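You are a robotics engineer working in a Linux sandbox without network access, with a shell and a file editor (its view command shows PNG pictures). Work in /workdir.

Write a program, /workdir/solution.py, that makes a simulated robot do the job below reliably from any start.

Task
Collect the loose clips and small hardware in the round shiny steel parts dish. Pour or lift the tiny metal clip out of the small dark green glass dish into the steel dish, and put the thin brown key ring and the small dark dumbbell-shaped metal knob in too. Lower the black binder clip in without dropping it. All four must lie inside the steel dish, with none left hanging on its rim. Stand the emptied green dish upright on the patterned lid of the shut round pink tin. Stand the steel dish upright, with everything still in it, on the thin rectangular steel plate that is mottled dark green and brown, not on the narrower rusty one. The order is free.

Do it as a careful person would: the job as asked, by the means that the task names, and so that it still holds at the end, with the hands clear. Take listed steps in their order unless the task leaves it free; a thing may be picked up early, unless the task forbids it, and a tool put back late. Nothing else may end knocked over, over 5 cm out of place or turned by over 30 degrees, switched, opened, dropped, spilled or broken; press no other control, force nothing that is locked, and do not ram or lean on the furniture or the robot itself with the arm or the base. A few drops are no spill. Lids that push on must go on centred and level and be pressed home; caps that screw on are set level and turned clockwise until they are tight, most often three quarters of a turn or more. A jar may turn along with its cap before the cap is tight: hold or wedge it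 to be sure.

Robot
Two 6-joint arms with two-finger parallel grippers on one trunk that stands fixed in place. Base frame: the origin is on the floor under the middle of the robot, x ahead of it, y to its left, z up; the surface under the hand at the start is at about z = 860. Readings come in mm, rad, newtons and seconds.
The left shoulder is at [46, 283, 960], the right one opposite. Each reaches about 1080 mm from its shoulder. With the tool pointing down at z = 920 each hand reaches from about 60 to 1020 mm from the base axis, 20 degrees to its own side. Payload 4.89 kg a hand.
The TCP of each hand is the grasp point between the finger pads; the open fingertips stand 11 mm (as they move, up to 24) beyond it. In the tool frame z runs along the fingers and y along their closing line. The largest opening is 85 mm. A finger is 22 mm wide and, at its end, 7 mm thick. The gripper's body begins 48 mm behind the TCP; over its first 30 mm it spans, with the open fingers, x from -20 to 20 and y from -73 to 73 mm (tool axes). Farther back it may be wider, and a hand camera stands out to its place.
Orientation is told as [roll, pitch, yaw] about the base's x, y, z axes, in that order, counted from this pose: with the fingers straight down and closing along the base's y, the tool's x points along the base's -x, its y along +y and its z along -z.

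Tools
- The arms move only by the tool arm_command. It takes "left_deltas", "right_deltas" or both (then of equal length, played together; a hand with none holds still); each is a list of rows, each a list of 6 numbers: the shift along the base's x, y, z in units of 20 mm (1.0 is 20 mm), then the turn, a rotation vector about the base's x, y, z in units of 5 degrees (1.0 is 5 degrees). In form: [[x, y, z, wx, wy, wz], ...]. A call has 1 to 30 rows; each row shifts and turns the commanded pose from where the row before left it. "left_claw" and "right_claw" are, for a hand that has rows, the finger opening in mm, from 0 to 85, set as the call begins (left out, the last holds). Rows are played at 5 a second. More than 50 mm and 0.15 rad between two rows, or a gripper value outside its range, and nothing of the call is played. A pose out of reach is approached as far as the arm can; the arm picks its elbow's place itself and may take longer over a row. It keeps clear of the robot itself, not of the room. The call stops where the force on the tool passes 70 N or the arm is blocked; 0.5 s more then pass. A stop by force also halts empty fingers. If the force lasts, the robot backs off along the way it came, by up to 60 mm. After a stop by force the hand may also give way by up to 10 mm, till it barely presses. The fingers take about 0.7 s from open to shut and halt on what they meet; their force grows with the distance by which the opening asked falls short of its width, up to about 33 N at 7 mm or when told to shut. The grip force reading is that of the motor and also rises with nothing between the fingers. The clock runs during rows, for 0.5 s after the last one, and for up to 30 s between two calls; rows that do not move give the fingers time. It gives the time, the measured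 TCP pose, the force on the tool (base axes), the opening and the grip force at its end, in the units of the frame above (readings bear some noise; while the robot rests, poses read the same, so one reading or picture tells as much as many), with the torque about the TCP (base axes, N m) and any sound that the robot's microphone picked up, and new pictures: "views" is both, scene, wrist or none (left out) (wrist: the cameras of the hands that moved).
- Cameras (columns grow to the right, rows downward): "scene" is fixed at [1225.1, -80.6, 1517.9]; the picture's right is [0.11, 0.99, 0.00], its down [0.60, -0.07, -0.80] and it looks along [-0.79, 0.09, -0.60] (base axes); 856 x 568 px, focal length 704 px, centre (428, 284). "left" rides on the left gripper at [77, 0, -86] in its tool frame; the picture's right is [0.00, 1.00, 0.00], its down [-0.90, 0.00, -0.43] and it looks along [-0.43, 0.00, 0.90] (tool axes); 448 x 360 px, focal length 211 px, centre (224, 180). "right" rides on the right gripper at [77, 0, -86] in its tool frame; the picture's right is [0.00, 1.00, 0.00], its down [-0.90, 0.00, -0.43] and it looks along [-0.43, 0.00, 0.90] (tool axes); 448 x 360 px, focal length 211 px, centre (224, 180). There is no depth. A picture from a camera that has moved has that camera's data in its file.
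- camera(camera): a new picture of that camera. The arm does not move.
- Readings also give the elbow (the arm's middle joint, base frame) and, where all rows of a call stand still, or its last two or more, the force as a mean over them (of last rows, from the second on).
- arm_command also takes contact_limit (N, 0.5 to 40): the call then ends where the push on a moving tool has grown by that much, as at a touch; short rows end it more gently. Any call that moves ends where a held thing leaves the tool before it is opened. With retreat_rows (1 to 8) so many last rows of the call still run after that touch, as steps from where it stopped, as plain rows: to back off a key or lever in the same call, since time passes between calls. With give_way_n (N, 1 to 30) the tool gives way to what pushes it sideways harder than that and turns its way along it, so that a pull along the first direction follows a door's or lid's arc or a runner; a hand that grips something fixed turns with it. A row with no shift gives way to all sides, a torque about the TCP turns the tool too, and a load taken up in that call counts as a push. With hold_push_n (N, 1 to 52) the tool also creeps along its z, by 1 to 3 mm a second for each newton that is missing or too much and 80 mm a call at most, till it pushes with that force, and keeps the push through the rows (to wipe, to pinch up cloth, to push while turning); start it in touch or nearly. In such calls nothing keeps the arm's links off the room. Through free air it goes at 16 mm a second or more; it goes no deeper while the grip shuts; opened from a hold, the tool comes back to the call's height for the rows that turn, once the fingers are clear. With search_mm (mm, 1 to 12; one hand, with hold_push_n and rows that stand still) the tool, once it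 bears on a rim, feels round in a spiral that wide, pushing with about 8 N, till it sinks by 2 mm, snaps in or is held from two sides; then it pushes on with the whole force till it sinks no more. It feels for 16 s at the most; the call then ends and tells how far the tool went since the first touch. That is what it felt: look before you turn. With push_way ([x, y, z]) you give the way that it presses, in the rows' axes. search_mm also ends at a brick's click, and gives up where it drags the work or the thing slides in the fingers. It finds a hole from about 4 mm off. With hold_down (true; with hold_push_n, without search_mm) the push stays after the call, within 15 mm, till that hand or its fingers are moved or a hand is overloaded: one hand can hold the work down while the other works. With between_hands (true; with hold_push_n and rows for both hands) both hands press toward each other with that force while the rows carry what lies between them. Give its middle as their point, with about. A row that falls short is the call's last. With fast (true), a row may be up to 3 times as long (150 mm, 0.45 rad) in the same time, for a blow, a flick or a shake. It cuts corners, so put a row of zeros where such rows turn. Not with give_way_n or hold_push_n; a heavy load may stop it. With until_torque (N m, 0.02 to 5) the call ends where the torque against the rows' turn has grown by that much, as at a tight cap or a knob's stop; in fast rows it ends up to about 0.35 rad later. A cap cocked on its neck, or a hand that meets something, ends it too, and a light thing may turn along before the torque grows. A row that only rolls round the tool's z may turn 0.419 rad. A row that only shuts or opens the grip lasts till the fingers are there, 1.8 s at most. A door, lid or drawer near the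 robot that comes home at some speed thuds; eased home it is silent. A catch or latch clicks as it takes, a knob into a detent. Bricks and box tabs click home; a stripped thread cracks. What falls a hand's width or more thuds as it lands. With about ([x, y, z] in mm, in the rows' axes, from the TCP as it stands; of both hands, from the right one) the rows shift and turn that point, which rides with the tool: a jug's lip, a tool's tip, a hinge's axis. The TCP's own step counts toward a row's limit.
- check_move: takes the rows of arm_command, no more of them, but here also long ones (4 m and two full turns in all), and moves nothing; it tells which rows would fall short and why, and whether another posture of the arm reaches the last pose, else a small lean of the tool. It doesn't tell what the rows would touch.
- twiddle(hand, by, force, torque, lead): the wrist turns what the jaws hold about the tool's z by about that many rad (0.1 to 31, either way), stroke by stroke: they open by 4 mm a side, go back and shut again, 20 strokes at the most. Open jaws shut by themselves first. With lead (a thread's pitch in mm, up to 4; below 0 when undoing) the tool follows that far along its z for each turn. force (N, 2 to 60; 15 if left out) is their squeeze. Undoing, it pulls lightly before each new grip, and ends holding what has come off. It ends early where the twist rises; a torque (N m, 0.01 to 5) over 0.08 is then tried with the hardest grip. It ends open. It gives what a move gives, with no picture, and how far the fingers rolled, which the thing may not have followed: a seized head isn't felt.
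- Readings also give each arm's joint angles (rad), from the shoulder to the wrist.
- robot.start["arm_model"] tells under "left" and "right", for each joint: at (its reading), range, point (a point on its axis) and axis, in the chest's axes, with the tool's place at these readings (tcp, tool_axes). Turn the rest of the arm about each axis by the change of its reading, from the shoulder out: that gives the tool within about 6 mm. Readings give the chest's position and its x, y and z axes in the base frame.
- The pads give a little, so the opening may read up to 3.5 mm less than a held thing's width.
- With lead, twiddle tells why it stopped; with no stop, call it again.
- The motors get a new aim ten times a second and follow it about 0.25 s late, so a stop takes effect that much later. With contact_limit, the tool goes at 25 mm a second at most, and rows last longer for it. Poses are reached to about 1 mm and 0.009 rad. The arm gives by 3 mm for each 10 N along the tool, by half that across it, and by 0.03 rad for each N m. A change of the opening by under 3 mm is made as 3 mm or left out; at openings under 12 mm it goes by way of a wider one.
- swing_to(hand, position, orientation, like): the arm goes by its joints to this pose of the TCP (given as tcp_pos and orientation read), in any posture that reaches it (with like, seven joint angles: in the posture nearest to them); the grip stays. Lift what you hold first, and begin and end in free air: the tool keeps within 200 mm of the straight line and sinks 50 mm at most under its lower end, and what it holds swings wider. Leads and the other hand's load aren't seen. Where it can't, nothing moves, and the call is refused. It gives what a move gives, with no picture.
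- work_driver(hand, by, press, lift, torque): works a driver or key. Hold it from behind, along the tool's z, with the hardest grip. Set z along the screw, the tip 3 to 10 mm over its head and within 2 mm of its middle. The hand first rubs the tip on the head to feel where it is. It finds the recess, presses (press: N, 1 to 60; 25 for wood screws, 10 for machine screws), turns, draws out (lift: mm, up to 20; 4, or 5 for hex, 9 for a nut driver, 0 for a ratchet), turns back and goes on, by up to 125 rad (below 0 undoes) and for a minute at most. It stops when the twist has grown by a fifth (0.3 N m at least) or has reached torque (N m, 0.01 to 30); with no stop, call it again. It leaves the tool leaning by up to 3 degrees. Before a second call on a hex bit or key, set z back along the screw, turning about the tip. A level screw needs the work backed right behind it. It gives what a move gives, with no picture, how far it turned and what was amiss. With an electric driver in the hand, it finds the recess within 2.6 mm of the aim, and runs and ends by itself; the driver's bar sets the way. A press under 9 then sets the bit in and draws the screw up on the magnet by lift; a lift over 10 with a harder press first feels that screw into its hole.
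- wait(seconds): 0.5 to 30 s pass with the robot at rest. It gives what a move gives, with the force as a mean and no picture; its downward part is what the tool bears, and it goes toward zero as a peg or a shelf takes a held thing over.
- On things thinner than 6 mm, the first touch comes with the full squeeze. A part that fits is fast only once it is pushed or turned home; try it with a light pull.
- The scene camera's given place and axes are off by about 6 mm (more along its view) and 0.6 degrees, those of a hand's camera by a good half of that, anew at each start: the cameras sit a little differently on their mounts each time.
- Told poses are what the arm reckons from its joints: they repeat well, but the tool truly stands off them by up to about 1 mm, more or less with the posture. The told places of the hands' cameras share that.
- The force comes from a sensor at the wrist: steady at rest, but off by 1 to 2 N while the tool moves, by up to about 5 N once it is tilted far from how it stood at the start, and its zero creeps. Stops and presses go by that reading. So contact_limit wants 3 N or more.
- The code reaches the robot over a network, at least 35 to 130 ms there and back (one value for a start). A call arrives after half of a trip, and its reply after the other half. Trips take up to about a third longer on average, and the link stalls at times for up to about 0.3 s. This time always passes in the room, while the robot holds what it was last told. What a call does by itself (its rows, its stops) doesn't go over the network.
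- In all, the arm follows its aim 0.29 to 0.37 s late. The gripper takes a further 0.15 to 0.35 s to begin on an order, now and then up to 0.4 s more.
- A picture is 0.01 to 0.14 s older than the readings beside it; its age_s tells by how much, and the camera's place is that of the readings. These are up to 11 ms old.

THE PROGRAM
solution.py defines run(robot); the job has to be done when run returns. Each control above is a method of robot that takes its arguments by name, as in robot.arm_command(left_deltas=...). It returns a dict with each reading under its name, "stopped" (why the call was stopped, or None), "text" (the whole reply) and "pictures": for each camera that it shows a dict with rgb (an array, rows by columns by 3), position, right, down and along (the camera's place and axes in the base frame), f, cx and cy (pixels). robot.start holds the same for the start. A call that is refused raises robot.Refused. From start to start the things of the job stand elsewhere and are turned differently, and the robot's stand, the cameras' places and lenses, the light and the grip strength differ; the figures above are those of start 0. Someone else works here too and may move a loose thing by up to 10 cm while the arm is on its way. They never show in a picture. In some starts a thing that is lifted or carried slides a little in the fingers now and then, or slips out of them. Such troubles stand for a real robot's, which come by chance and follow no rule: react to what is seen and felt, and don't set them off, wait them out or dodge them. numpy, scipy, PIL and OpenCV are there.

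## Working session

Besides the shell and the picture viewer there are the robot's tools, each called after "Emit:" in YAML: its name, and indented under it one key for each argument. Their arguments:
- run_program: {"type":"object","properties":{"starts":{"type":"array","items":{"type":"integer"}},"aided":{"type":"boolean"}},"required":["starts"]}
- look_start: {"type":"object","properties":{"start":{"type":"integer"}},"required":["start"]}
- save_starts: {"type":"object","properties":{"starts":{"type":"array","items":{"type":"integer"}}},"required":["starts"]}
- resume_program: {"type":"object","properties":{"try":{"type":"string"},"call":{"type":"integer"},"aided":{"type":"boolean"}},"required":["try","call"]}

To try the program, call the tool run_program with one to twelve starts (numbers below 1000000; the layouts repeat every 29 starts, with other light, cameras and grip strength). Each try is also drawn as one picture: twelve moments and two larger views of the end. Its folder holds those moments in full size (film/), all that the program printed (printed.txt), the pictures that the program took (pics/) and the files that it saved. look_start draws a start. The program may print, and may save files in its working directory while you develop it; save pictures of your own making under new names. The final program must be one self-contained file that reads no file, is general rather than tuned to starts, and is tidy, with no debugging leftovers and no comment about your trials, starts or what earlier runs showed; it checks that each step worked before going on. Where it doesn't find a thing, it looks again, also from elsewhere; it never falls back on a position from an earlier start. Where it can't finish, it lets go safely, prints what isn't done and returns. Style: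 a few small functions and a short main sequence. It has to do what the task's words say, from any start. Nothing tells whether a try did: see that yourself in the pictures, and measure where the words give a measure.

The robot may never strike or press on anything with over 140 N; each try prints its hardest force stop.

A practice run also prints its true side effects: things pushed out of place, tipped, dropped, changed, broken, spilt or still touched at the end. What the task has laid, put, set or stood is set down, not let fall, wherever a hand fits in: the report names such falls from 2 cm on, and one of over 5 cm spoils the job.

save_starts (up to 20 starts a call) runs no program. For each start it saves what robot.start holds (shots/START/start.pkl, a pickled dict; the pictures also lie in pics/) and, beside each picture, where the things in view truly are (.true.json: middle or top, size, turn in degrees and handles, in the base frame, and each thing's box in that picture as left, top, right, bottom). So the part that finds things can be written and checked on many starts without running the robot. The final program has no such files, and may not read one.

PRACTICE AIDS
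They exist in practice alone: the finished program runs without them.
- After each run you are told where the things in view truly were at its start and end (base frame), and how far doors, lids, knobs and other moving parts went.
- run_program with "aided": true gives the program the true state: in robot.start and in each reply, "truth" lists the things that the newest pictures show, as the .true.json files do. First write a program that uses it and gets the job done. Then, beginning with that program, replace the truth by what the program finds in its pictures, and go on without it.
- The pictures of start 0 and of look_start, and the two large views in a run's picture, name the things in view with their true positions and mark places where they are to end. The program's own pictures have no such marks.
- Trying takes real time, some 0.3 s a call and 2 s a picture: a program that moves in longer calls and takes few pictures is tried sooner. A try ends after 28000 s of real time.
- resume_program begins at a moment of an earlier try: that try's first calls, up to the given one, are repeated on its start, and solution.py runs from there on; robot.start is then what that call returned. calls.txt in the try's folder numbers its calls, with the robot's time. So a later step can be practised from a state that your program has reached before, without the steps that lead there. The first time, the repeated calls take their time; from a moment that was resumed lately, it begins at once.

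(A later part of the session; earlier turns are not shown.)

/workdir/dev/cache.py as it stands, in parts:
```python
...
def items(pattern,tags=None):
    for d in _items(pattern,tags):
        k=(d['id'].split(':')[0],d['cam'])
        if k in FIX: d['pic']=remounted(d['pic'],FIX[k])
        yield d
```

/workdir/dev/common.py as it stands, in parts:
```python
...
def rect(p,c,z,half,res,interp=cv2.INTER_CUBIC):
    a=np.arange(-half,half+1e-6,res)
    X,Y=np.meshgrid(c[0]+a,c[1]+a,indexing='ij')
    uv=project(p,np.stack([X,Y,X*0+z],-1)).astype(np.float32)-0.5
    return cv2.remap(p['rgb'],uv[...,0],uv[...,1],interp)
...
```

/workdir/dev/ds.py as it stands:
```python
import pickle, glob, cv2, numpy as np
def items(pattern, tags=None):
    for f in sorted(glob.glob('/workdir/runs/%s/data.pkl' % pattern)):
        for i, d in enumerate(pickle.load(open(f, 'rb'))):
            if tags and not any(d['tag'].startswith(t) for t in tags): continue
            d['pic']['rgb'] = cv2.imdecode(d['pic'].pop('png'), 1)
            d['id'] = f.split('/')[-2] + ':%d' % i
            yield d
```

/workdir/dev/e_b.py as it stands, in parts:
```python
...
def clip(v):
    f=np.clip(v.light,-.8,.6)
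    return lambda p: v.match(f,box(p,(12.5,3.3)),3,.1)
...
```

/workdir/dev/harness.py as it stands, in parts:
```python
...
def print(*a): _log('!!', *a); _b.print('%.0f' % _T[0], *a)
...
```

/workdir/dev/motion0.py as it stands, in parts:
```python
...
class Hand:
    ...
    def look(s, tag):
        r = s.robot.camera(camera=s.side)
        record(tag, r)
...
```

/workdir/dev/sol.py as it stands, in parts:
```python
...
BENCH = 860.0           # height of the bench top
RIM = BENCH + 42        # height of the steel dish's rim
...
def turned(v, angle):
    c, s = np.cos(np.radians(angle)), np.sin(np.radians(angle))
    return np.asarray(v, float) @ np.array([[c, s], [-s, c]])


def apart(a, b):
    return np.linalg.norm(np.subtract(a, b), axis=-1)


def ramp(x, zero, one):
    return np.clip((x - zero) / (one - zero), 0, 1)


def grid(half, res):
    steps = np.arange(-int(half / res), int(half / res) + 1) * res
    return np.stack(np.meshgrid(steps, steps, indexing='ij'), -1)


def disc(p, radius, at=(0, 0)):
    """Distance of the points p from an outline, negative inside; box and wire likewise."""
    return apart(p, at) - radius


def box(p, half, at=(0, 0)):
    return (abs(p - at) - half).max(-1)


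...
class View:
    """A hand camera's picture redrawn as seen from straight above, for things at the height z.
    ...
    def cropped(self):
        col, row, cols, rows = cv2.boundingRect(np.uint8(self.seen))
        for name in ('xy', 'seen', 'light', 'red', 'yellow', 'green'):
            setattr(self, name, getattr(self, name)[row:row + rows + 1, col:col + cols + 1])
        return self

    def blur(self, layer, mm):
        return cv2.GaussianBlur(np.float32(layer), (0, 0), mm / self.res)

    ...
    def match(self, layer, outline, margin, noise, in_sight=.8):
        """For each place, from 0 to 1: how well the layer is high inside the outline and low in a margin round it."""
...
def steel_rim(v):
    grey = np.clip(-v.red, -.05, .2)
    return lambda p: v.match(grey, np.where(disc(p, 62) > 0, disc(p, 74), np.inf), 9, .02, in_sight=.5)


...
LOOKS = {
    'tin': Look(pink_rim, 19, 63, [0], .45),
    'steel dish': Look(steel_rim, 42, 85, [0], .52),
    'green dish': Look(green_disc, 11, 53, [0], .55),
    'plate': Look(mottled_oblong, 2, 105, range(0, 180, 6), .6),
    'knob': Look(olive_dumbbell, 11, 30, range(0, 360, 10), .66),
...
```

View /workdir/dev/a.png

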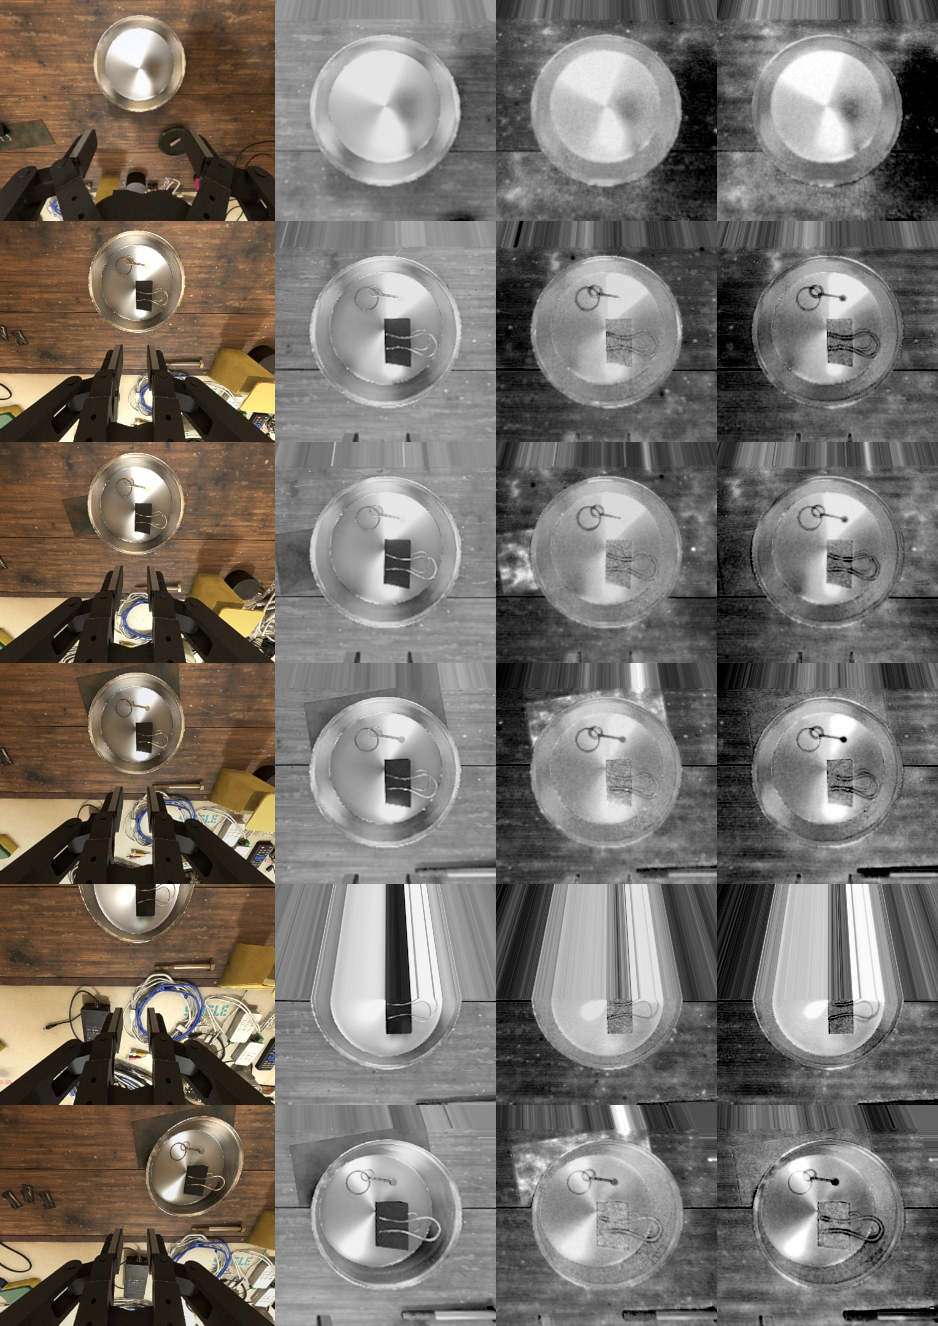

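```bash
cd /workdir/dev; cat cache.py; nproc; cat common.py | head -40; python - <<'E'
from ds import *
import collections
for pat in ('007_start0','008_start36','009_start49','010_start31'):
    c=collections.Counter((d['tag'],d['cam']) for d in items(pat)); print(pat,dict(c))
E
```

```text
import pickle, glob, cv2, numpy as np
N = {'binder': 'binder clip', 'ring': 'key ring', 'clip': 'metal clip', 'knob': 'metal knob', 'steel': 'steel parts dish',
     'green': 'dark green dish', 'tin': 'tin lid', 'plate': 'green steel plate', 'scale': 'scale pan'}
from ds import items
import os
from cal import remounted
_items=items
FIX=pickle.load(open('/workdir/dev/fix.pkl','rb'))
def items(pattern,tags=None):
    for d in _items(pattern,tags):
        k=(d['id'].split(':')[0],d['cam'])
        if k in FIX: d['pic']=remounted(d['pic'],FIX[k])
        yield d
2
import pickle, json, numpy as np, cv2
def load(s):
    return pickle.load(open(f'/workdir/shots/{s}/start.pkl','rb'))
def truth(s):
    out={}
    for c in ('scene','left','right'):
        for t in json.load(open(f'/workdir/shots/{s}/pics/000_{c}.true.json'))['things']:
            n=t['name']
            if n=='hinge leaf':
                k=[a for a in out if a.startswith('hinge') and out[a]['centre']==t['centre']]
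                if k: continue
                n='hinge leaf%d'%len([a for a in out if a.startswith('hinge')])
            out.setdefault(n,t)
    return out
def pic(path):
    p=json.load(open(path+'.json'))
    for k in ('position','right','down','along'): p[k]=np.array(p[k])
    p['rgb']=cv2.imread(path+'.png')[:,:,::-1].copy()
    return p
def project(p,P):
    d=np.asarray(P,float)-p['position']
    z=d@p['along']
    return np.stack([p['cx']+p['f']*(d@p['right'])/z, p['cy']+p['f']*(d@p['down'])/z],-1)
def rect(p,c,z,half,res,interp=cv2.INTER_CUBIC):
    a=np.arange(-half,half+1e-6,res)
    X,Y=np.meshgrid(c[0]+a,c[1]+a,indexing='ij')
    uv=project(p,np.stack([X,Y,X*0+z],-1)).astype(np.float32)-0.5
    return cv2.remap(p['rgb'],uv[...,0],uv[...,1],interp)
def grid(im,half,res,step=10):
    im=np.ascontiguousarray(im)
    n=im.shape[0]
    for k in np.arange(-(half//step)*step,half+1,step):
        i=int(round((k+half)/res))
        for j in np.arange(-(half//step)*step,half+1,step):
            jj=int(round((j+half)/res))
            cv2.circle(im,(jj,i),1 if (k or j) else 3,(0,255,255),-1)
    return im
007_start0 {('start', 'scene'): 1, ('start', 'right'): 1, ('start', 'left'): 1, ('survey', 'left'): 2, ('survey', 'right'): 2, ('over binder', 'right'): 1, ('close binder', 'right'): 1, ('hold binder', 'right'): 1, ('put binder', 'right'): 1, ('over ring', 'right'): 1, ('close ring', 'right'): 1, ('hold ring', 'right'): 1, ('put ring', 'right'): 1, ('over steel', 'right'): 3, ('over clip', 'left'): 1, ('close clip', 'left'): 1, ('hold clip', 'left'): 1, ('put clip', 'left'): 1, ('over knob', 'left'): 1, ('close knob', 'left'): 1, ('hold knob', 'left'): 1, ('put knob', 'left'): 1, ('over steel', 'left'): 1, ('over tin', 'left'): 1, ('over green', 'left'): 2, ('close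 green', 'left'): 1, ('lifted green', 'left'): 1, ('carry1 green', 'left'): 1, ('carry0 green', 'left'): 1, ('over plate', 'right'): 1, ('close steel', 'right'): 1, ('lifted steel', 'right'): 1, ('carry1 steel', 'right'): 1, ('carry0 steel', 'right'): 1, ('end', 'scene'): 1}
008_start36 {('start', 'scene'): 1, ('start', 'right'): 1, ('start', 'left'): 1, ('survey', 'left'): 2, ('survey', 'right'): 2, ('calib', 'left'): 2, ('calib', 'right'): 2, ('over binder', 'right'): 1, ('close binder', 'right'): 1, ('hold binder', 'right'): 1, ('put binder', 'right'): 1, ('over ring', 'right'): 1, ('close ring', 'right'): 1, ('hold ring', 'right'): 1, ('put ring', 'right'): 1, ('over steel', 'right'): 3, ('over clip', 'left'): 1, ('close clip', 'left'): 1, ('hold clip', 'left'): 1, ('put clip', 'left'): 1, ('over knob', 'left'): 1, ('close knob', 'left'): 1, ('hold knob', 'left'): 1, ('put knob', 'left'): 1, ('over steel', 'left'): 1, ('over tin', 'left'): 1, ('over green', 'left'): 2, ('close green', 'left'): 1, ('lifted green', 'left'): 1, ('carry1 green', 'left'): 1, ('carry0 green', 'left'): 1, ('over plate', 'right'): 1, ('close steel', 'right'): 1, ('lifted steel', 'right'): 1, ('carry1 steel', 'right'): 1, ('carry0 steel', 'right'): 1, ('end', 'scene'): 1}
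009_start49 {('', 'left'): 4, ('', 'right'): 4, ('put the binder clip in the steel dish', 'left'): 6, ('put the binder clip in the steel dish', 'right'): 10, ('put the key ring in the steel dish', 'right'): 4, ('put the metal clip in the steel dish', 'right'): 1, ('put the metal clip in the steel dish', 'left'): 4, ('put the knob in the steel dish', 'right'): 1, ('put the knob in the steel dish', 'left'): 3, ('stand the green dish on the tin', 'left'): 4, ('stand the steel dish on the plate', 'right'): 3}
010_start31 {('', 'left'): 4, ('', 'right'): 4, ('binder', 'left'): 6, ('binder', 'right'): 10, ('ring', 'right'): 5, ('move', 'right'): 8, ('chk0', 'right'): 5, ('chk1', 'right'): 5, ('chk2', 'right'): 5, ('chk3', 'right'): 5, ('chk4', 'right'): 5, ('chk5', 'right'): 5, ('chk6', 'right'): 5, ('chk7', 'right'): 5}
```

```bash
cd /workdir/dev; cat > ev2.py <<'E'
import collections, time, numpy as np, sol
from cache import items
from common import project
from sol import *
np.set_printoptions(precision=1,suppress=True,linewidth=200)
N = {'binder clip': 'binder clip', 'key ring': 'key ring', 'metal clip': 'metal clip', 'knob': 'metal knob', 'steel dish': 'steel parts dish',
      'green dish': 'dark green dish', 'tin': 'tin lid', 'plate': 'green steel plate'}
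def maps(look, pic, centre, within, covers=()):
    view = View(pic, centre, within + look.reach, BENCH + look.height, 1.5, covers).cropped()
    score = look.scorer(view); S=np.zeros(view.seen.shape,np.float32); A=S*0
    for a in look.angles:
        s=score(turned(grid(look.reach, view.res), -a)); m=s>S; S[m]=s[m]; A[m]=a
    return S,A,view.xy
def group(d):
    t=d['tag']
    if t.startswith('chk') or t=='move': return 'plate-exp'
    return t.split()[0] if t else 'cal'
def evaluate(name, look, data, show=3, within=200, far=25, off=(0,0)):
    R=collections.defaultdict(list); W=[]
    for d in data:
        p=d['pic']; t=d['truth'].get(N[name])
        if not t: continue
        c=np.array(t['centre'][:2])+turned(off,t.get('yaw',0)); ctr=p['position'][:2]+p['along'][:2]*100
        S,A,xy=maps(look,p,ctr,within); dist=apart(xy,c)
        Sf=np.where(dist>far,S,0); j=np.unravel_index(Sf.argmax(),S.shape)
        over=apart(ctr,c)
        if over<130 and dist.min()<2:
            i=np.unravel_index(np.where(dist<=far,S,0).argmax(),S.shape)
            k=group(d)+(' over' if over<50 else ' near')
            R[k].append((S[i],Sf[j],apart(xy[i],c))); W.append((S[i],Sf[j],d['id'],d['tag'],xy[j],apart(xy[i],c),over))
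        else:
            R['(off)'].append((0,Sf[j],0)); W.append((9,Sf[j],d['id'],d['tag'],xy[j],0,over))
    for k,v in sorted(R.items()):
        v=np.array(v); print('  %-16s n=%3d true min %.2f p10 %.2f med %.2f | false max %.2f med %.2f | err med %.1f max %.1f'%(k,len(v),v[:,0].min(),np.percentile(v[:,0],10),np.median(v[:,0]),v[:,1].max(),np.median(v[:,1]),np.median(v[:,2]),v[:,2].max()))
    for w in sorted([w for w in W if w[6]<50],key=lambda w:w[0])[:show]+sorted(W,key=lambda w:-w[1])[:show]: print('     %.2f %.2f'%w[:2],*w[2:5],'err %.1f off %.0f'%w[5:])
E
cat > e_f.py <<'E'
from ev2 import *
data=[d for p in ('008*','009*','010*') for d in items(p) if d['cam']!='scene' and not d['tag'].startswith(('start','close','lifted','carry','calib'))]
data=[d for i,d in enumerate(data) if not (d['id'].startswith('010_start54') and int(d['id'].split(':')[1])>60)]
print(len(data))
def band(p): return np.where(disc(p, 62) > 0, disc(p, 74), np.inf)
def a(v):
    grey = np.clip(-v.red, -.05, .2)*ramp(v.light,-.3,.2)
    return lambda p: v.match(grey, band(p), 9, .02, in_sight=.5)
def b(v):
    grey = np.clip(-v.red, -.05, .2)+.15*v.light.clip(-.6,.6)
    return lambda p: v.match(grey, band(p), 9, .02, in_sight=.5)
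def c(v):
    grey = np.clip(-v.red, -.05, .2)*ramp(v.blur(v.green,1),.09,.04)
    return lambda p: v.match(grey, band(p), 9, .02, in_sight=.5)
def e(v):
    grey = np.clip(-v.red-v.yellow, -.1, .4)/2
    return lambda p: v.match(grey, band(p), 9, .02, in_sight=.5)
for f in (steel_rim,a,b,c,e):
    print(f.__name__); evaluate('steel dish', LOOKS['steel dish']._replace(scorer=f), data, show=2)
E
time python e_f.py
```

```text
593
steel_rim
  (off)            n=350 true min 0.00 p10 0.00 med 0.00 | false max 0.48 med 0.34 | err med 0.0 max 0.0
  binder near      n=  3 true min 0.73 p10 0.74 med 0.74 | false max 0.37 med 0.31 | err med 2.0 max 2.7
  binder over      n=  9 true min 0.68 p10 0.71 med 0.76 | false max 0.35 med 0.26 | err med 1.1 max 1.8
  hold near        n=  9 true min 0.59 p10 0.62 med 0.68 | false max 0.42 med 0.33 | err med 2.1 max 2.6
  hold over        n= 39 true min 0.58 p10 0.62 med 0.74 | false max 0.35 med 0.24 | err med 1.5 max 2.6
  over over        n= 48 true min 0.58 p10 0.67 med 0.72 | false max 0.43 med 0.31 | err med 1.1 max 3.1
  plate-exp near   n=  3 true min 0.44 p10 0.45 med 0.49 | false max 0.49 med 0.38 | err med 4.2 max 4.8
  plate-exp over   n= 44 true min 0.49 p10 0.53 med 0.67 | false max 0.43 med 0.32 | err med 1.1 max 3.3
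  put near         n= 15 true min 0.60 p10 0.62 med 0.70 | false max 0.42 med 0.30 | err med 2.0 max 3.8
  put over         n= 59 true min 0.49 p10 0.63 med 0.73 | false max 0.37 med 0.24 | err med 1.7 max 3.2
  ring near        n=  6 true min 0.66 p10 0.66 med 0.69 | false max 0.30 med 0.27 | err med 2.6 max 2.6
  ring over        n=  4 true min 0.72 p10 0.72 med 0.74 | false max 0.36 med 0.31 | err med 1.6 max 2.1
  stand over       n=  4 true min 0.63 p10 0.64 med 0.66 | false max 0.34 med 0.30 | err med 1.9 max 3.1
     0.49 0.23 009_start50:36 put the knob in the steel dish [501.6 214.4] err 1.2 off 31
     0.49 0.22 009_start50:35 put the knob in the steel dish [378.9 100.3] err 3.1 off 31
     0.49 0.49 010_start54:52 chk3 [ 567.9 -179.5] err 4.2 off 78
     9.00 0.48 010_start31:9 binder [589. 621.] err 0.0 off 433
a
  (off)            n=350 true min 0.00 p10 0.00 med 0.00 | false max 0.49 med 0.29 | err med 0.0 max 0.0
  binder near      n=  3 true min 0.76 p10 0.76 med 0.78 | false max 0.24 med 0.21 | err med 2.0 max 2.7
  binder over      n=  9 true min 0.62 p10 0.63 med 0.72 | false max 0.31 med 0.24 | err med 1.6 max 2.1
  hold near        n=  9 true min 0.52 p10 0.59 med 0.63 | false max 0.31 med 0.26 | err med 2.3 max 2.6
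  hold over        n= 39 true min 0.41 p10 0.47 med 0.58 | false max 0.40 med 0.25 | err med 2.3 max 7.7
  over over        n= 48 true min 0.48 p10 0.56 med 0.64 | false max 0.37 med 0.26 | err med 1.2 max 3.6
  plate-exp near   n=  3 true min 0.43 p10 0.49 med 0.70 | false max 0.32 med 0.29 | err med 2.3 max 2.7
  plate-exp over   n= 44 true min 0.57 p10 0.61 med 0.69 | false max 0.33 med 0.26 | err med 1.0 max 1.9
  put near         n= 15 true min 0.57 p10 0.59 med 0.67 | false max 0.32 med 0.28 | err med 1.9 max 3.8
  put over         n= 59 true min 0.41 p10 0.55 med 0.62 | false max 0.42 med 0.26 | err med 2.2 max 4.6
  ring near        n=  6 true min 0.54 p10 0.55 med 0.59 | false max 0.29 med 0.27 | err med 2.6 max 2.6
  ring over        n=  4 true min 0.69 p10 0.70 med 0.71 | false max 0.28 med 0.26 | err med 1.2 max 1.9
  stand over       n=  4 true min 0.54 p10 0.55 med 0.57 | false max 0.28 med 0.27 | err med 2.4 max 3.5
     0.41 0.29 009_start50:31 put the metal clip in the steel dish [157.1 176.3] err 0.2 off 13
     0.41 0.24 008_start47:22 hold clip [182.1  -4.7] err 5.9 off 15
     9.00 0.49 010_start31:45 chk2 [ 756.  -433.3] err 0.0 off 150
     9.00 0.47 008_start41:38 over green [795.1 566.2] err 0.0 off 481
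b
  (off)            n=350 true min 0.00 p10 0.00 med 0.00 | false max 0.51 med 0.32 | err med 0.0 max 0.0
  binder near      n=  3 true min 0.73 p10 0.73 med 0.77 | false max 0.32 med 0.29 | err med 2.0 max 2.7
  binder over      n=  9 true min 0.66 p10 0.68 med 0.74 | false max 0.30 med 0.26 | err med 1.2 max 1.8
  hold near        n=  9 true min 0.57 p10 0.62 med 0.67 | false max 0.34 med 0.27 | err med 1.8 max 2.6
  hold over        n= 39 true min 0.56 p10 0.62 med 0.69 | false max 0.33 med 0.25 | err med 2.0 max 3.3
  over over        n= 48 true min 0.52 p10 0.60 med 0.68 | false max 0.39 med 0.30 | err med 1.2 max 2.7
  plate-exp near   n=  3 true min 0.42 p10 0.47 med 0.66 | false max 0.35 med 0.34 | err med 2.7 max 2.8
  plate-exp over   n= 44 true min 0.56 p10 0.59 med 0.69 | false max 0.34 med 0.28 | err med 0.9 max 2.9
  put near         n= 15 true min 0.61 p10 0.63 med 0.70 | false max 0.37 med 0.30 | err med 2.0 max 3.8
  put over         n= 59 true min 0.54 p10 0.64 med 0.71 | false max 0.36 med 0.27 | err med 1.6 max 3.0
  ring near        n=  6 true min 0.60 p10 0.62 med 0.64 | false max 0.30 med 0.28 | err med 2.6 max 2.6
  ring over        n=  4 true min 0.70 p10 0.70 med 0.72 | false max 0.30 med 0.28 | err med 1.2 max 1.9
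  stand over       n=  4 true min 0.57 p10 0.57 med 0.60 | false max 0.33 med 0.30 | err med 2.2 max 2.5
     0.52 0.36 008_start44:42 over steel [ 816.8 -358.5] err 2.3 off 12
     0.54 0.24 009_start50:35 put the knob in the steel dish [401.4  97.3] err 1.4 off 31
     9.00 0.51 010_start31:45 chk2 [ 754.5 -433.3] err 0.0 off 150
     9.00 0.49 010_start31:75 chk7 [ 763.5 -433.9] err 0.0 off 149
c
  (off)            n=350 true min 0.00 p10 0.00 med 0.00 | false max 0.51 med 0.33 | err med 0.0 max 0.0
  binder near      n=  3 true min 0.56 p10 0.57 med 0.58 | false max 0.39 med 0.39 | err med 2.7 max 3.3
  binder over      n=  9 true min 0.48 p10 0.49 med 0.60 | false max 0.34 med 0.27 | err med 1.5 max 3.3
  hold near        n=  9 true min 0.28 p10 0.29 med 0.40 | false max 0.38 med 0.34 | err med 4.2 max 17.7
  hold over        n= 39 true min 0.24 p10 0.34 med 0.47 | false max 0.34 med 0.27 | err med 3.9 max 24.3
  over over        n= 48 true min 0.33 p10 0.38 med 0.45 | false max 0.39 med 0.30 | err med 5.0 max 21.9
  plate-exp near   n=  3 true min 0.37 p10 0.40 med 0.54 | false max 0.33 med 0.29 | err med 3.2 max 6.8
  plate-exp over   n= 44 true min 0.38 p10 0.45 med 0.49 | false max 0.34 med 0.30 | err med 3.5 max 7.4
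  put near         n= 15 true min 0.30 p10 0.34 med 0.44 | false max 0.36 med 0.29 | err med 3.6 max 17.4
  put over         n= 59 true min 0.26 p10 0.33 med 0.51 | false max 0.36 med 0.27 | err med 2.9 max 24.7
  ring near        n=  6 true min 0.28 p10 0.31 med 0.39 | false max 0.29 med 0.28 | err med 2.7 max 7.6
  ring over        n=  4 true min 0.49 p10 0.51 med 0.58 | false max 0.30 med 0.24 | err med 4.1 max 6.1
  stand over       n=  4 true min 0.43 p10 0.44 med 0.48 | false max 0.41 med 0.31 | err med 3.2 max 4.2
     0.24 0.27 008_start36:22 hold clip [153.   81.7] err 4.6 off 20
     0.26 0.30 008_start36:23 put clip [152.8  80.7] err 6.0 off 21
     9.00 0.51 009_start50:13 put the binder clip in the steel dish [761.8 -73.7] err 0.0 off 381
     9.00 0.50 008_start41:27 over knob [792.2 286.1] err 0.0 off 377
e
  (off)            n=350 true min 0.00 p10 0.00 med 0.00 | false max 0.46 med 0.34 | err med 0.0 max 0.0
  binder near      n=  3 true min 0.65 p10 0.65 med 0.66 | false max 0.34 med 0.32 | err med 2.0 max 2.7
  binder over      n=  9 true min 0.60 p10 0.61 med 0.65 | false max 0.33 med 0.26 | err med 1.1 max 1.8
  hold near        n=  9 true min 0.41 p10 0.45 med 0.53 | false max 0.42 med 0.33 | err med 2.1 max 2.6
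  hold over        n= 39 true min 0.49 p10 0.53 med 0.64 | false max 0.36 med 0.26 | err med 1.5 max 3.3
  over over        n= 48 true min 0.51 p10 0.53 med 0.59 | false max 0.41 med 0.30 | err med 1.7 max 4.0
  plate-exp near   n=  3 true min 0.40 p10 0.42 med 0.50 | false max 0.45 med 0.42 | err med 4.2 max 24.8
  plate-exp over   n= 44 true min 0.44 p10 0.47 med 0.60 | false max 0.42 med 0.32 | err med 1.4 max 3.8
  put near         n= 15 true min 0.40 p10 0.42 med 0.57 | false max 0.41 med 0.31 | err med 2.0 max 3.8
  put over         n= 59 true min 0.40 p10 0.52 med 0.61 | false max 0.36 med 0.27 | err med 1.8 max 4.5
  ring near        n=  6 true min 0.48 p10 0.48 med 0.51 | false max 0.30 med 0.28 | err med 2.6 max 2.6
  ring over        n=  4 true min 0.62 p10 0.62 med 0.63 | false max 0.32 med 0.30 | err med 2.4 max 2.9
  stand over       n=  4 true min 0.50 p10 0.51 med 0.54 | false max 0.34 med 0.31 | err med 1.9 max 3.9
     0.40 0.30 009_start50:36 put the knob in the steel dish [404.1  97.4] err 4.3 off 31
     0.42 0.23 009_start50:35 put the knob in the steel dish [380.4 101.8] err 4.5 off 31
     9.00 0.46 010_start31:9 binder [602.5 304.5] err 0.0 off 433
     0.58 0.45 010_start54:52 chk3 [ 567.9 -181. ] err 4.2 off 78
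real	2m4.708s
user	1m46.749s
sys	0m15.894s
```

```bash
cd /workdir/dev; cat > e_f.py <<'E'
from ev2 import *
import ev2
ev2.group=lambda d: 'exp' if d['id'].startswith('010') else 'run'
data=[d for p in ('008*','009*','010*') for d in items(p) if d['cam']!='scene' and not d['tag'].startswith(('start','close','lifted','carry','calib'))]
data=[d for i,d in enumerate(data) if not (d['id'].startswith('010_start54') and int(d['id'].split(':')[1])>60)]
def band(p): return np.where(disc(p, 62) > 0, disc(p, 74), np.inf)
def rounded(v, p, radius, width, noise, layers):
    g=[np.gradient(v.blur(l,1)) for l in layers]
    z=sum((a+1j*b)**2 for a,b in g); z=z/(sum(a*a+b*b for a,b in g)+noise**2)*v.seen
    w=ramp(abs(disc(p,radius)),width,width-1.5); w/=w.sum(); k=w*np.exp(2j*np.arctan2(p[...,1],p[...,0]))
    f=lambda a,b: cv2.filter2D(np.float32(a),-1,np.float32(b),borderType=cv2.BORDER_CONSTANT)
    return ((f(z.real,k.real)+f(z.imag,k.imag))/np.maximum(f(v.seen,w),.7)).clip(0)
def a(v): return lambda p: rounded(v,p,74,2.5,.02,[v.light,3*v.red])
def b(v): return lambda p: rounded(v,p,74,2.5,.04,[v.light,3*v.red])
def c(v):
    s=steel_rim(v); return lambda p: np.sqrt(rounded(v,p,74,2.5,.02,[v.light,3*v.red])*s(p))
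for f in (a,b,c):
    print(f.__name__); evaluate('steel dish', LOOKS['steel dish']._replace(scorer=f), data, show=3)
E
time python e_f.py
```

```text
a
  (off)            n=350 true min 0.00 p10 0.00 med 0.00 | false max 0.72 med 0.36 | err med 0.0 max 0.0
  exp near         n= 12 true min 0.50 p10 0.51 med 0.60 | false max 0.39 med 0.27 | err med 1.5 max 3.2
  exp over         n= 57 true min 0.49 p10 0.70 med 0.79 | false max 0.37 med 0.29 | err med 1.3 max 4.5
  run near         n= 24 true min 0.44 p10 0.49 med 0.52 | false max 0.30 med 0.24 | err med 1.5 max 2.7
  run over         n=150 true min 0.47 p10 0.58 med 0.69 | false max 0.67 med 0.28 | err med 1.4 max 5.1
     0.47 0.24 008_start44:14 put binder [401.4  94.9] err 3.4 off 48
     0.49 0.19 008_start47:13 hold binder [335.9 -29.9] err 0.5 off 49
     0.49 0.24 010_start33:22 binder [397.   53.2] err 1.5 off 48
     9.00 0.72 010_start31:19 binder [ 758.1 -189.9] err 0.0 off 480
     9.00 0.70 008_start44:11 over binder [799.3 -89.6] err 0.0 off 478
     9.00 0.68 010_start31:16 binder [ 749.5 -159. ] err 0.0 off 340
b
  (off)            n=350 true min 0.00 p10 0.00 med 0.00 | false max 0.70 med 0.32 | err med 0.0 max 0.0
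  exp near         n= 12 true min 0.48 p10 0.49 med 0.57 | false max 0.34 med 0.23 | err med 1.5 max 3.0
  exp over         n= 57 true min 0.47 p10 0.66 med 0.74 | false max 0.32 med 0.25 | err med 1.3 max 4.5
  run near         n= 24 true min 0.43 p10 0.47 med 0.50 | false max 0.27 med 0.22 | err med 1.6 max 2.7
  run over         n=150 true min 0.45 p10 0.55 med 0.67 | false max 0.64 med 0.25 | err med 1.3 max 5.1
     0.45 0.21 008_start44:14 put binder [401.4  94.9] err 3.4 off 48
     0.47 0.25 008_start47:22 hold clip [383.1 -40.7] err 4.5 off 15
     0.47 0.19 008_start47:13 hold binder [335.9 -29.9] err 0.5 off 49
     9.00 0.70 010_start31:19 binder [ 758.1 -189.9] err 0.0 off 480
     9.00 0.66 008_start44:11 over binder [799.3 -89.6] err 0.0 off 478
     0.72 0.64 008_start44:42 over steel [797.3 -96. ] err 3.7 off 12
c
  (off)            n=350 true min 0.00 p10 0.00 med 0.00 | false max 0.42 med 0.26 | err med 0.0 max 0.0
  exp near         n= 12 true min 0.55 p10 0.55 med 0.61 | false max 0.38 med 0.24 | err med 1.4 max 3.2
  exp over         n= 57 true min 0.58 p10 0.62 med 0.74 | false max 0.35 med 0.23 | err med 1.1 max 3.1
  run near         n= 24 true min 0.51 p10 0.55 med 0.60 | false max 0.25 med 0.21 | err med 1.8 max 3.8
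  run over         n=150 true min 0.54 p10 0.61 med 0.72 | false max 0.42 med 0.21 | err med 1.4 max 3.1
     0.54 0.19 009_start50:35 put the knob in the steel dish [330.9 139.3] err 1.2 off 31
     0.54 0.20 009_start50:31 put the metal clip in the steel dish [157.1 180.8] err 0.2 off 13
     0.54 0.17 008_start47:13 hold binder [391.4  42.1] err 1.2 off 49
     9.00 0.42 010_start31:19 binder [ 758.1 -188.4] err 0.0 off 480
     0.69 0.42 008_start39:42 over steel [ 832.8 -200.5] err 2.7 off 8
     9.00 0.42 008_start39:36 over plate [ 835.9 -203.4] err 0.0 off 373
real	1m6.542s
user	1m1.825s
sys	0m5.869s
```

```bash
cd /workdir/dev; cat > t9.py <<'E'
from ev2 import *
rows=[]
for run in ('010_start31','010_start33','010_start54'):
    its=list(items(run,['chk0']))
    t=its[0]['truth']; c=np.array(t['steel parts dish']['centre'][:2]); print(t['green steel plate'], c)
    r=[];r2=[]
    for d in its[:5]:
        v=View(d['pic'],c,110,BENCH+2,1.0,[(c,RIM+2,77),(c,BENCH,58)])
        dull = ramp(v.yellow, .2, .08) * ramp(v.light, .3, .1) * ramp(v.blur(v.green, 6), .26, .2)
        green = ramp(v.blur(v.green, 2), 0, .1) * dull
        from common import rect
        r.append(rect(d['pic'],c,BENCH+2,110,1.0)[...,::-1]); r2.append(cv2.cvtColor(np.uint8(np.where(v.seen>0,green*255,90)),8))
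    rows+= [np.hstack(r),np.hstack(r2)]
cv2.imwrite('a.png',np.vstack(rows))
E
python t9.py
```

```text
{'name': 'green steel plate', 'centre': [479.0, -409.0, 861.0], 'size': [171.0, 89.0, 2.0], 'yaw': -16.0, 'tilt': 0, 'foot_top_z': [860.0, 862.0]} [ 478. -408.]
{'name': 'green steel plate', 'centre': [482.0, -311.0, 861.0], 'size': [171.0, 89.0, 2.0], 'yaw': 75.0, 'tilt': 0, 'foot_top_z': [860.0, 862.0]} [ 485. -311.]
{'name': 'green steel plate', 'centre': [537.0, -189.0, 861.0], 'size': [171.0, 89.0, 2.0], 'yaw': -86.0, 'tilt': 0, 'foot_top_z': [860.0, 862.0]} [ 538. -188.]
```

View /workdir/dev/a.png

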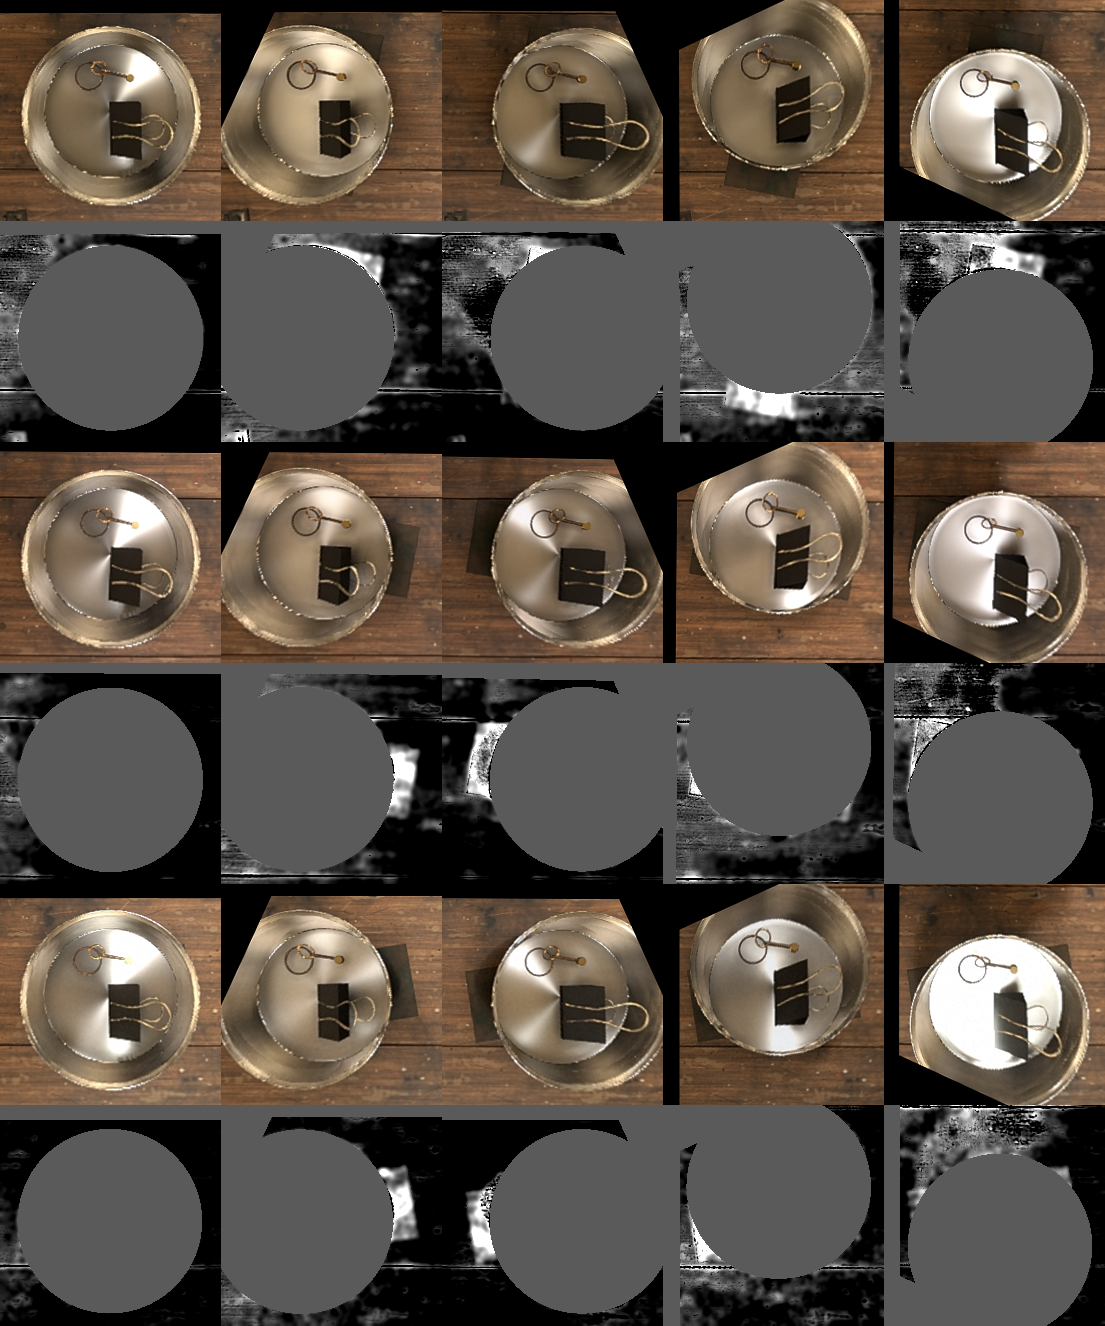

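```bash
cd /workdir/dev; cat > e_g.py <<'E'
from ev2 import *
def mosaic(pics,centre,half,z,covers):
    vs=[View(p,centre,half,z,1.5,covers) for p in pics]; v=vs[0]
    w=np.array([u.seen for u in vs]); 
    for n in ('light','red','yellow','green'):
        setattr(v,n,np.float32((np.array([getattr(u,n) for u in vs])*(w+1e-3)).sum(0)/(w+1e-3).sum(0)))
    v.seen=w.max(0); return v
def l0(v):
    dull = ramp(v.yellow, .2, .08) * ramp(v.light, .3, .1) * ramp(v.blur(v.green, 6), .26, .2)
    return ramp(v.blur(v.green, 2), 0, .1) * dull
def l1(v):
    dull = ramp(v.yellow, .2, .08) * ramp(v.light, .3, .1) * ramp(v.blur(v.green, 6), .26, .2)
    return ramp(v.blur(v.green, 2), 0, .1) * dull * ramp(v.blur(v.red,2),0,-.08)
ims=[]
for run in ('010_start31','010_start33','010_start54'):
  row=[[],[]]
  for k in range(8):
    its=list(items(run,['chk%d'%k]))
    if len(its)!=5: 
        for r in row: r.append(np.zeros((150,150),np.uint8))
        continue
    t=its[0]['truth']; c=np.array(t['steel parts dish']['centre'][:2]); pl=np.array(t['green steel plate']['centre'][:2])
    v=mosaic([d['pic'] for d in its[1:]],c,240,BENCH+2,[(c,RIM,78),(c,BENCH,62)])
    out=[]
    for n,f in enumerate((l0,l1)):
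        L=f(v); S=np.max([v.match(L,box(turned(grid(105,1.5),-a),(82,36)),10,.15,in_sight=.3) for a in range(0,180,6)],0)
        dist=apart(v.xy,pl); S=S*(apart(v.xy,c)<130); i=np.unravel_index((S*(dist<20)).argmax(),S.shape); j=np.unravel_index((S*(dist>=20)).argmax(),S.shape)
        out.append('true %.2f err %.1f false %.2f at %.0f'%(S[i],dist[i],S[j],dist[j]))
        row[n].append(cv2.resize(np.uint8(np.where(v.seen>0,L*255,90))[50:-50,50:-50],(150,150),interpolation=cv2.INTER_AREA))
    print(run,k,' | '.join(out))
  ims+=[np.hstack(r) for r in row]
cv2.imwrite('a.png',np.vstack(ims))
E
python e_g.py
```

```text
010_start31 0 true 0.55 err 2.7 false 0.44 at 56 | true 0.60 err 2.7 false 0.45 at 21
010_start31 1 true 0.80 err 2.7 false 0.54 at 33 | true 0.82 err 2.7 false 0.55 at 39
010_start31 2 true 0.80 err 1.8 false 0.63 at 20 | true 0.83 err 3.2 false 0.67 at 20
010_start31 3 true 0.74 err 2.1 false 0.62 at 53 | true 0.77 err 2.2 false 0.65 at 46
010_start31 4 true 0.79 err 2.9 false 0.66 at 21 | true 0.82 err 2.9 false 0.69 at 21
010_start31 5 true 0.74 err 2.0 false 0.60 at 20 | true 0.80 err 3.8 false 0.70 at 20
010_start31 6 true 0.81 err 2.1 false 0.62 at 58 | true 0.82 err 2.8 false 0.63 at 21
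010_start31 7 true 0.55 err 10.0 false 0.56 at 25 | true 0.60 err 1.1 false 0.56 at 25
010_start33 0 true 0.57 err 1.5 false 0.46 at 20 | true 0.59 err 0.0 false 0.44 at 20
010_start33 1 true 0.76 err 2.1 false 0.50 at 42 | true 0.76 err 0.7 false 0.50 at 43
010_start33 2 true 0.79 err 2.7 false 0.62 at 21 | true 0.82 err 4.1 false 0.64 at 21
010_start33 3 true 0.71 err 4.0 false 0.59 at 50 | true 0.79 err 2.7 false 0.62 at 46
010_start33 4 true 0.82 err 0.0 false 0.62 at 20 | true 0.81 err 0.0 false 0.63 at 21
010_start33 5 true 0.81 err 1.5 false 0.68 at 20 | true 0.83 err 1.5 false 0.71 at 21
010_start33 6 true 0.82 err 2.2 false 0.60 at 20 | true 0.82 err 1.1 false 0.60 at 20
010_start33 7 true 0.57 err 1.5 false 0.49 at 77 | true 0.61 err 6.0 false 0.50 at 25
010_start54 0 true 0.57 err 3.5 false 0.44 at 20 | true 0.59 err 2.7 false 0.42 at 21
010_start54 1 true 0.76 err 2.5 false 0.53 at 48 | true 0.78 err 2.5 false 0.55 at 38
010_start54 2 true 0.76 err 0.7 false 0.60 at 21 | true 0.80 err 3.2 false 0.63 at 21
```

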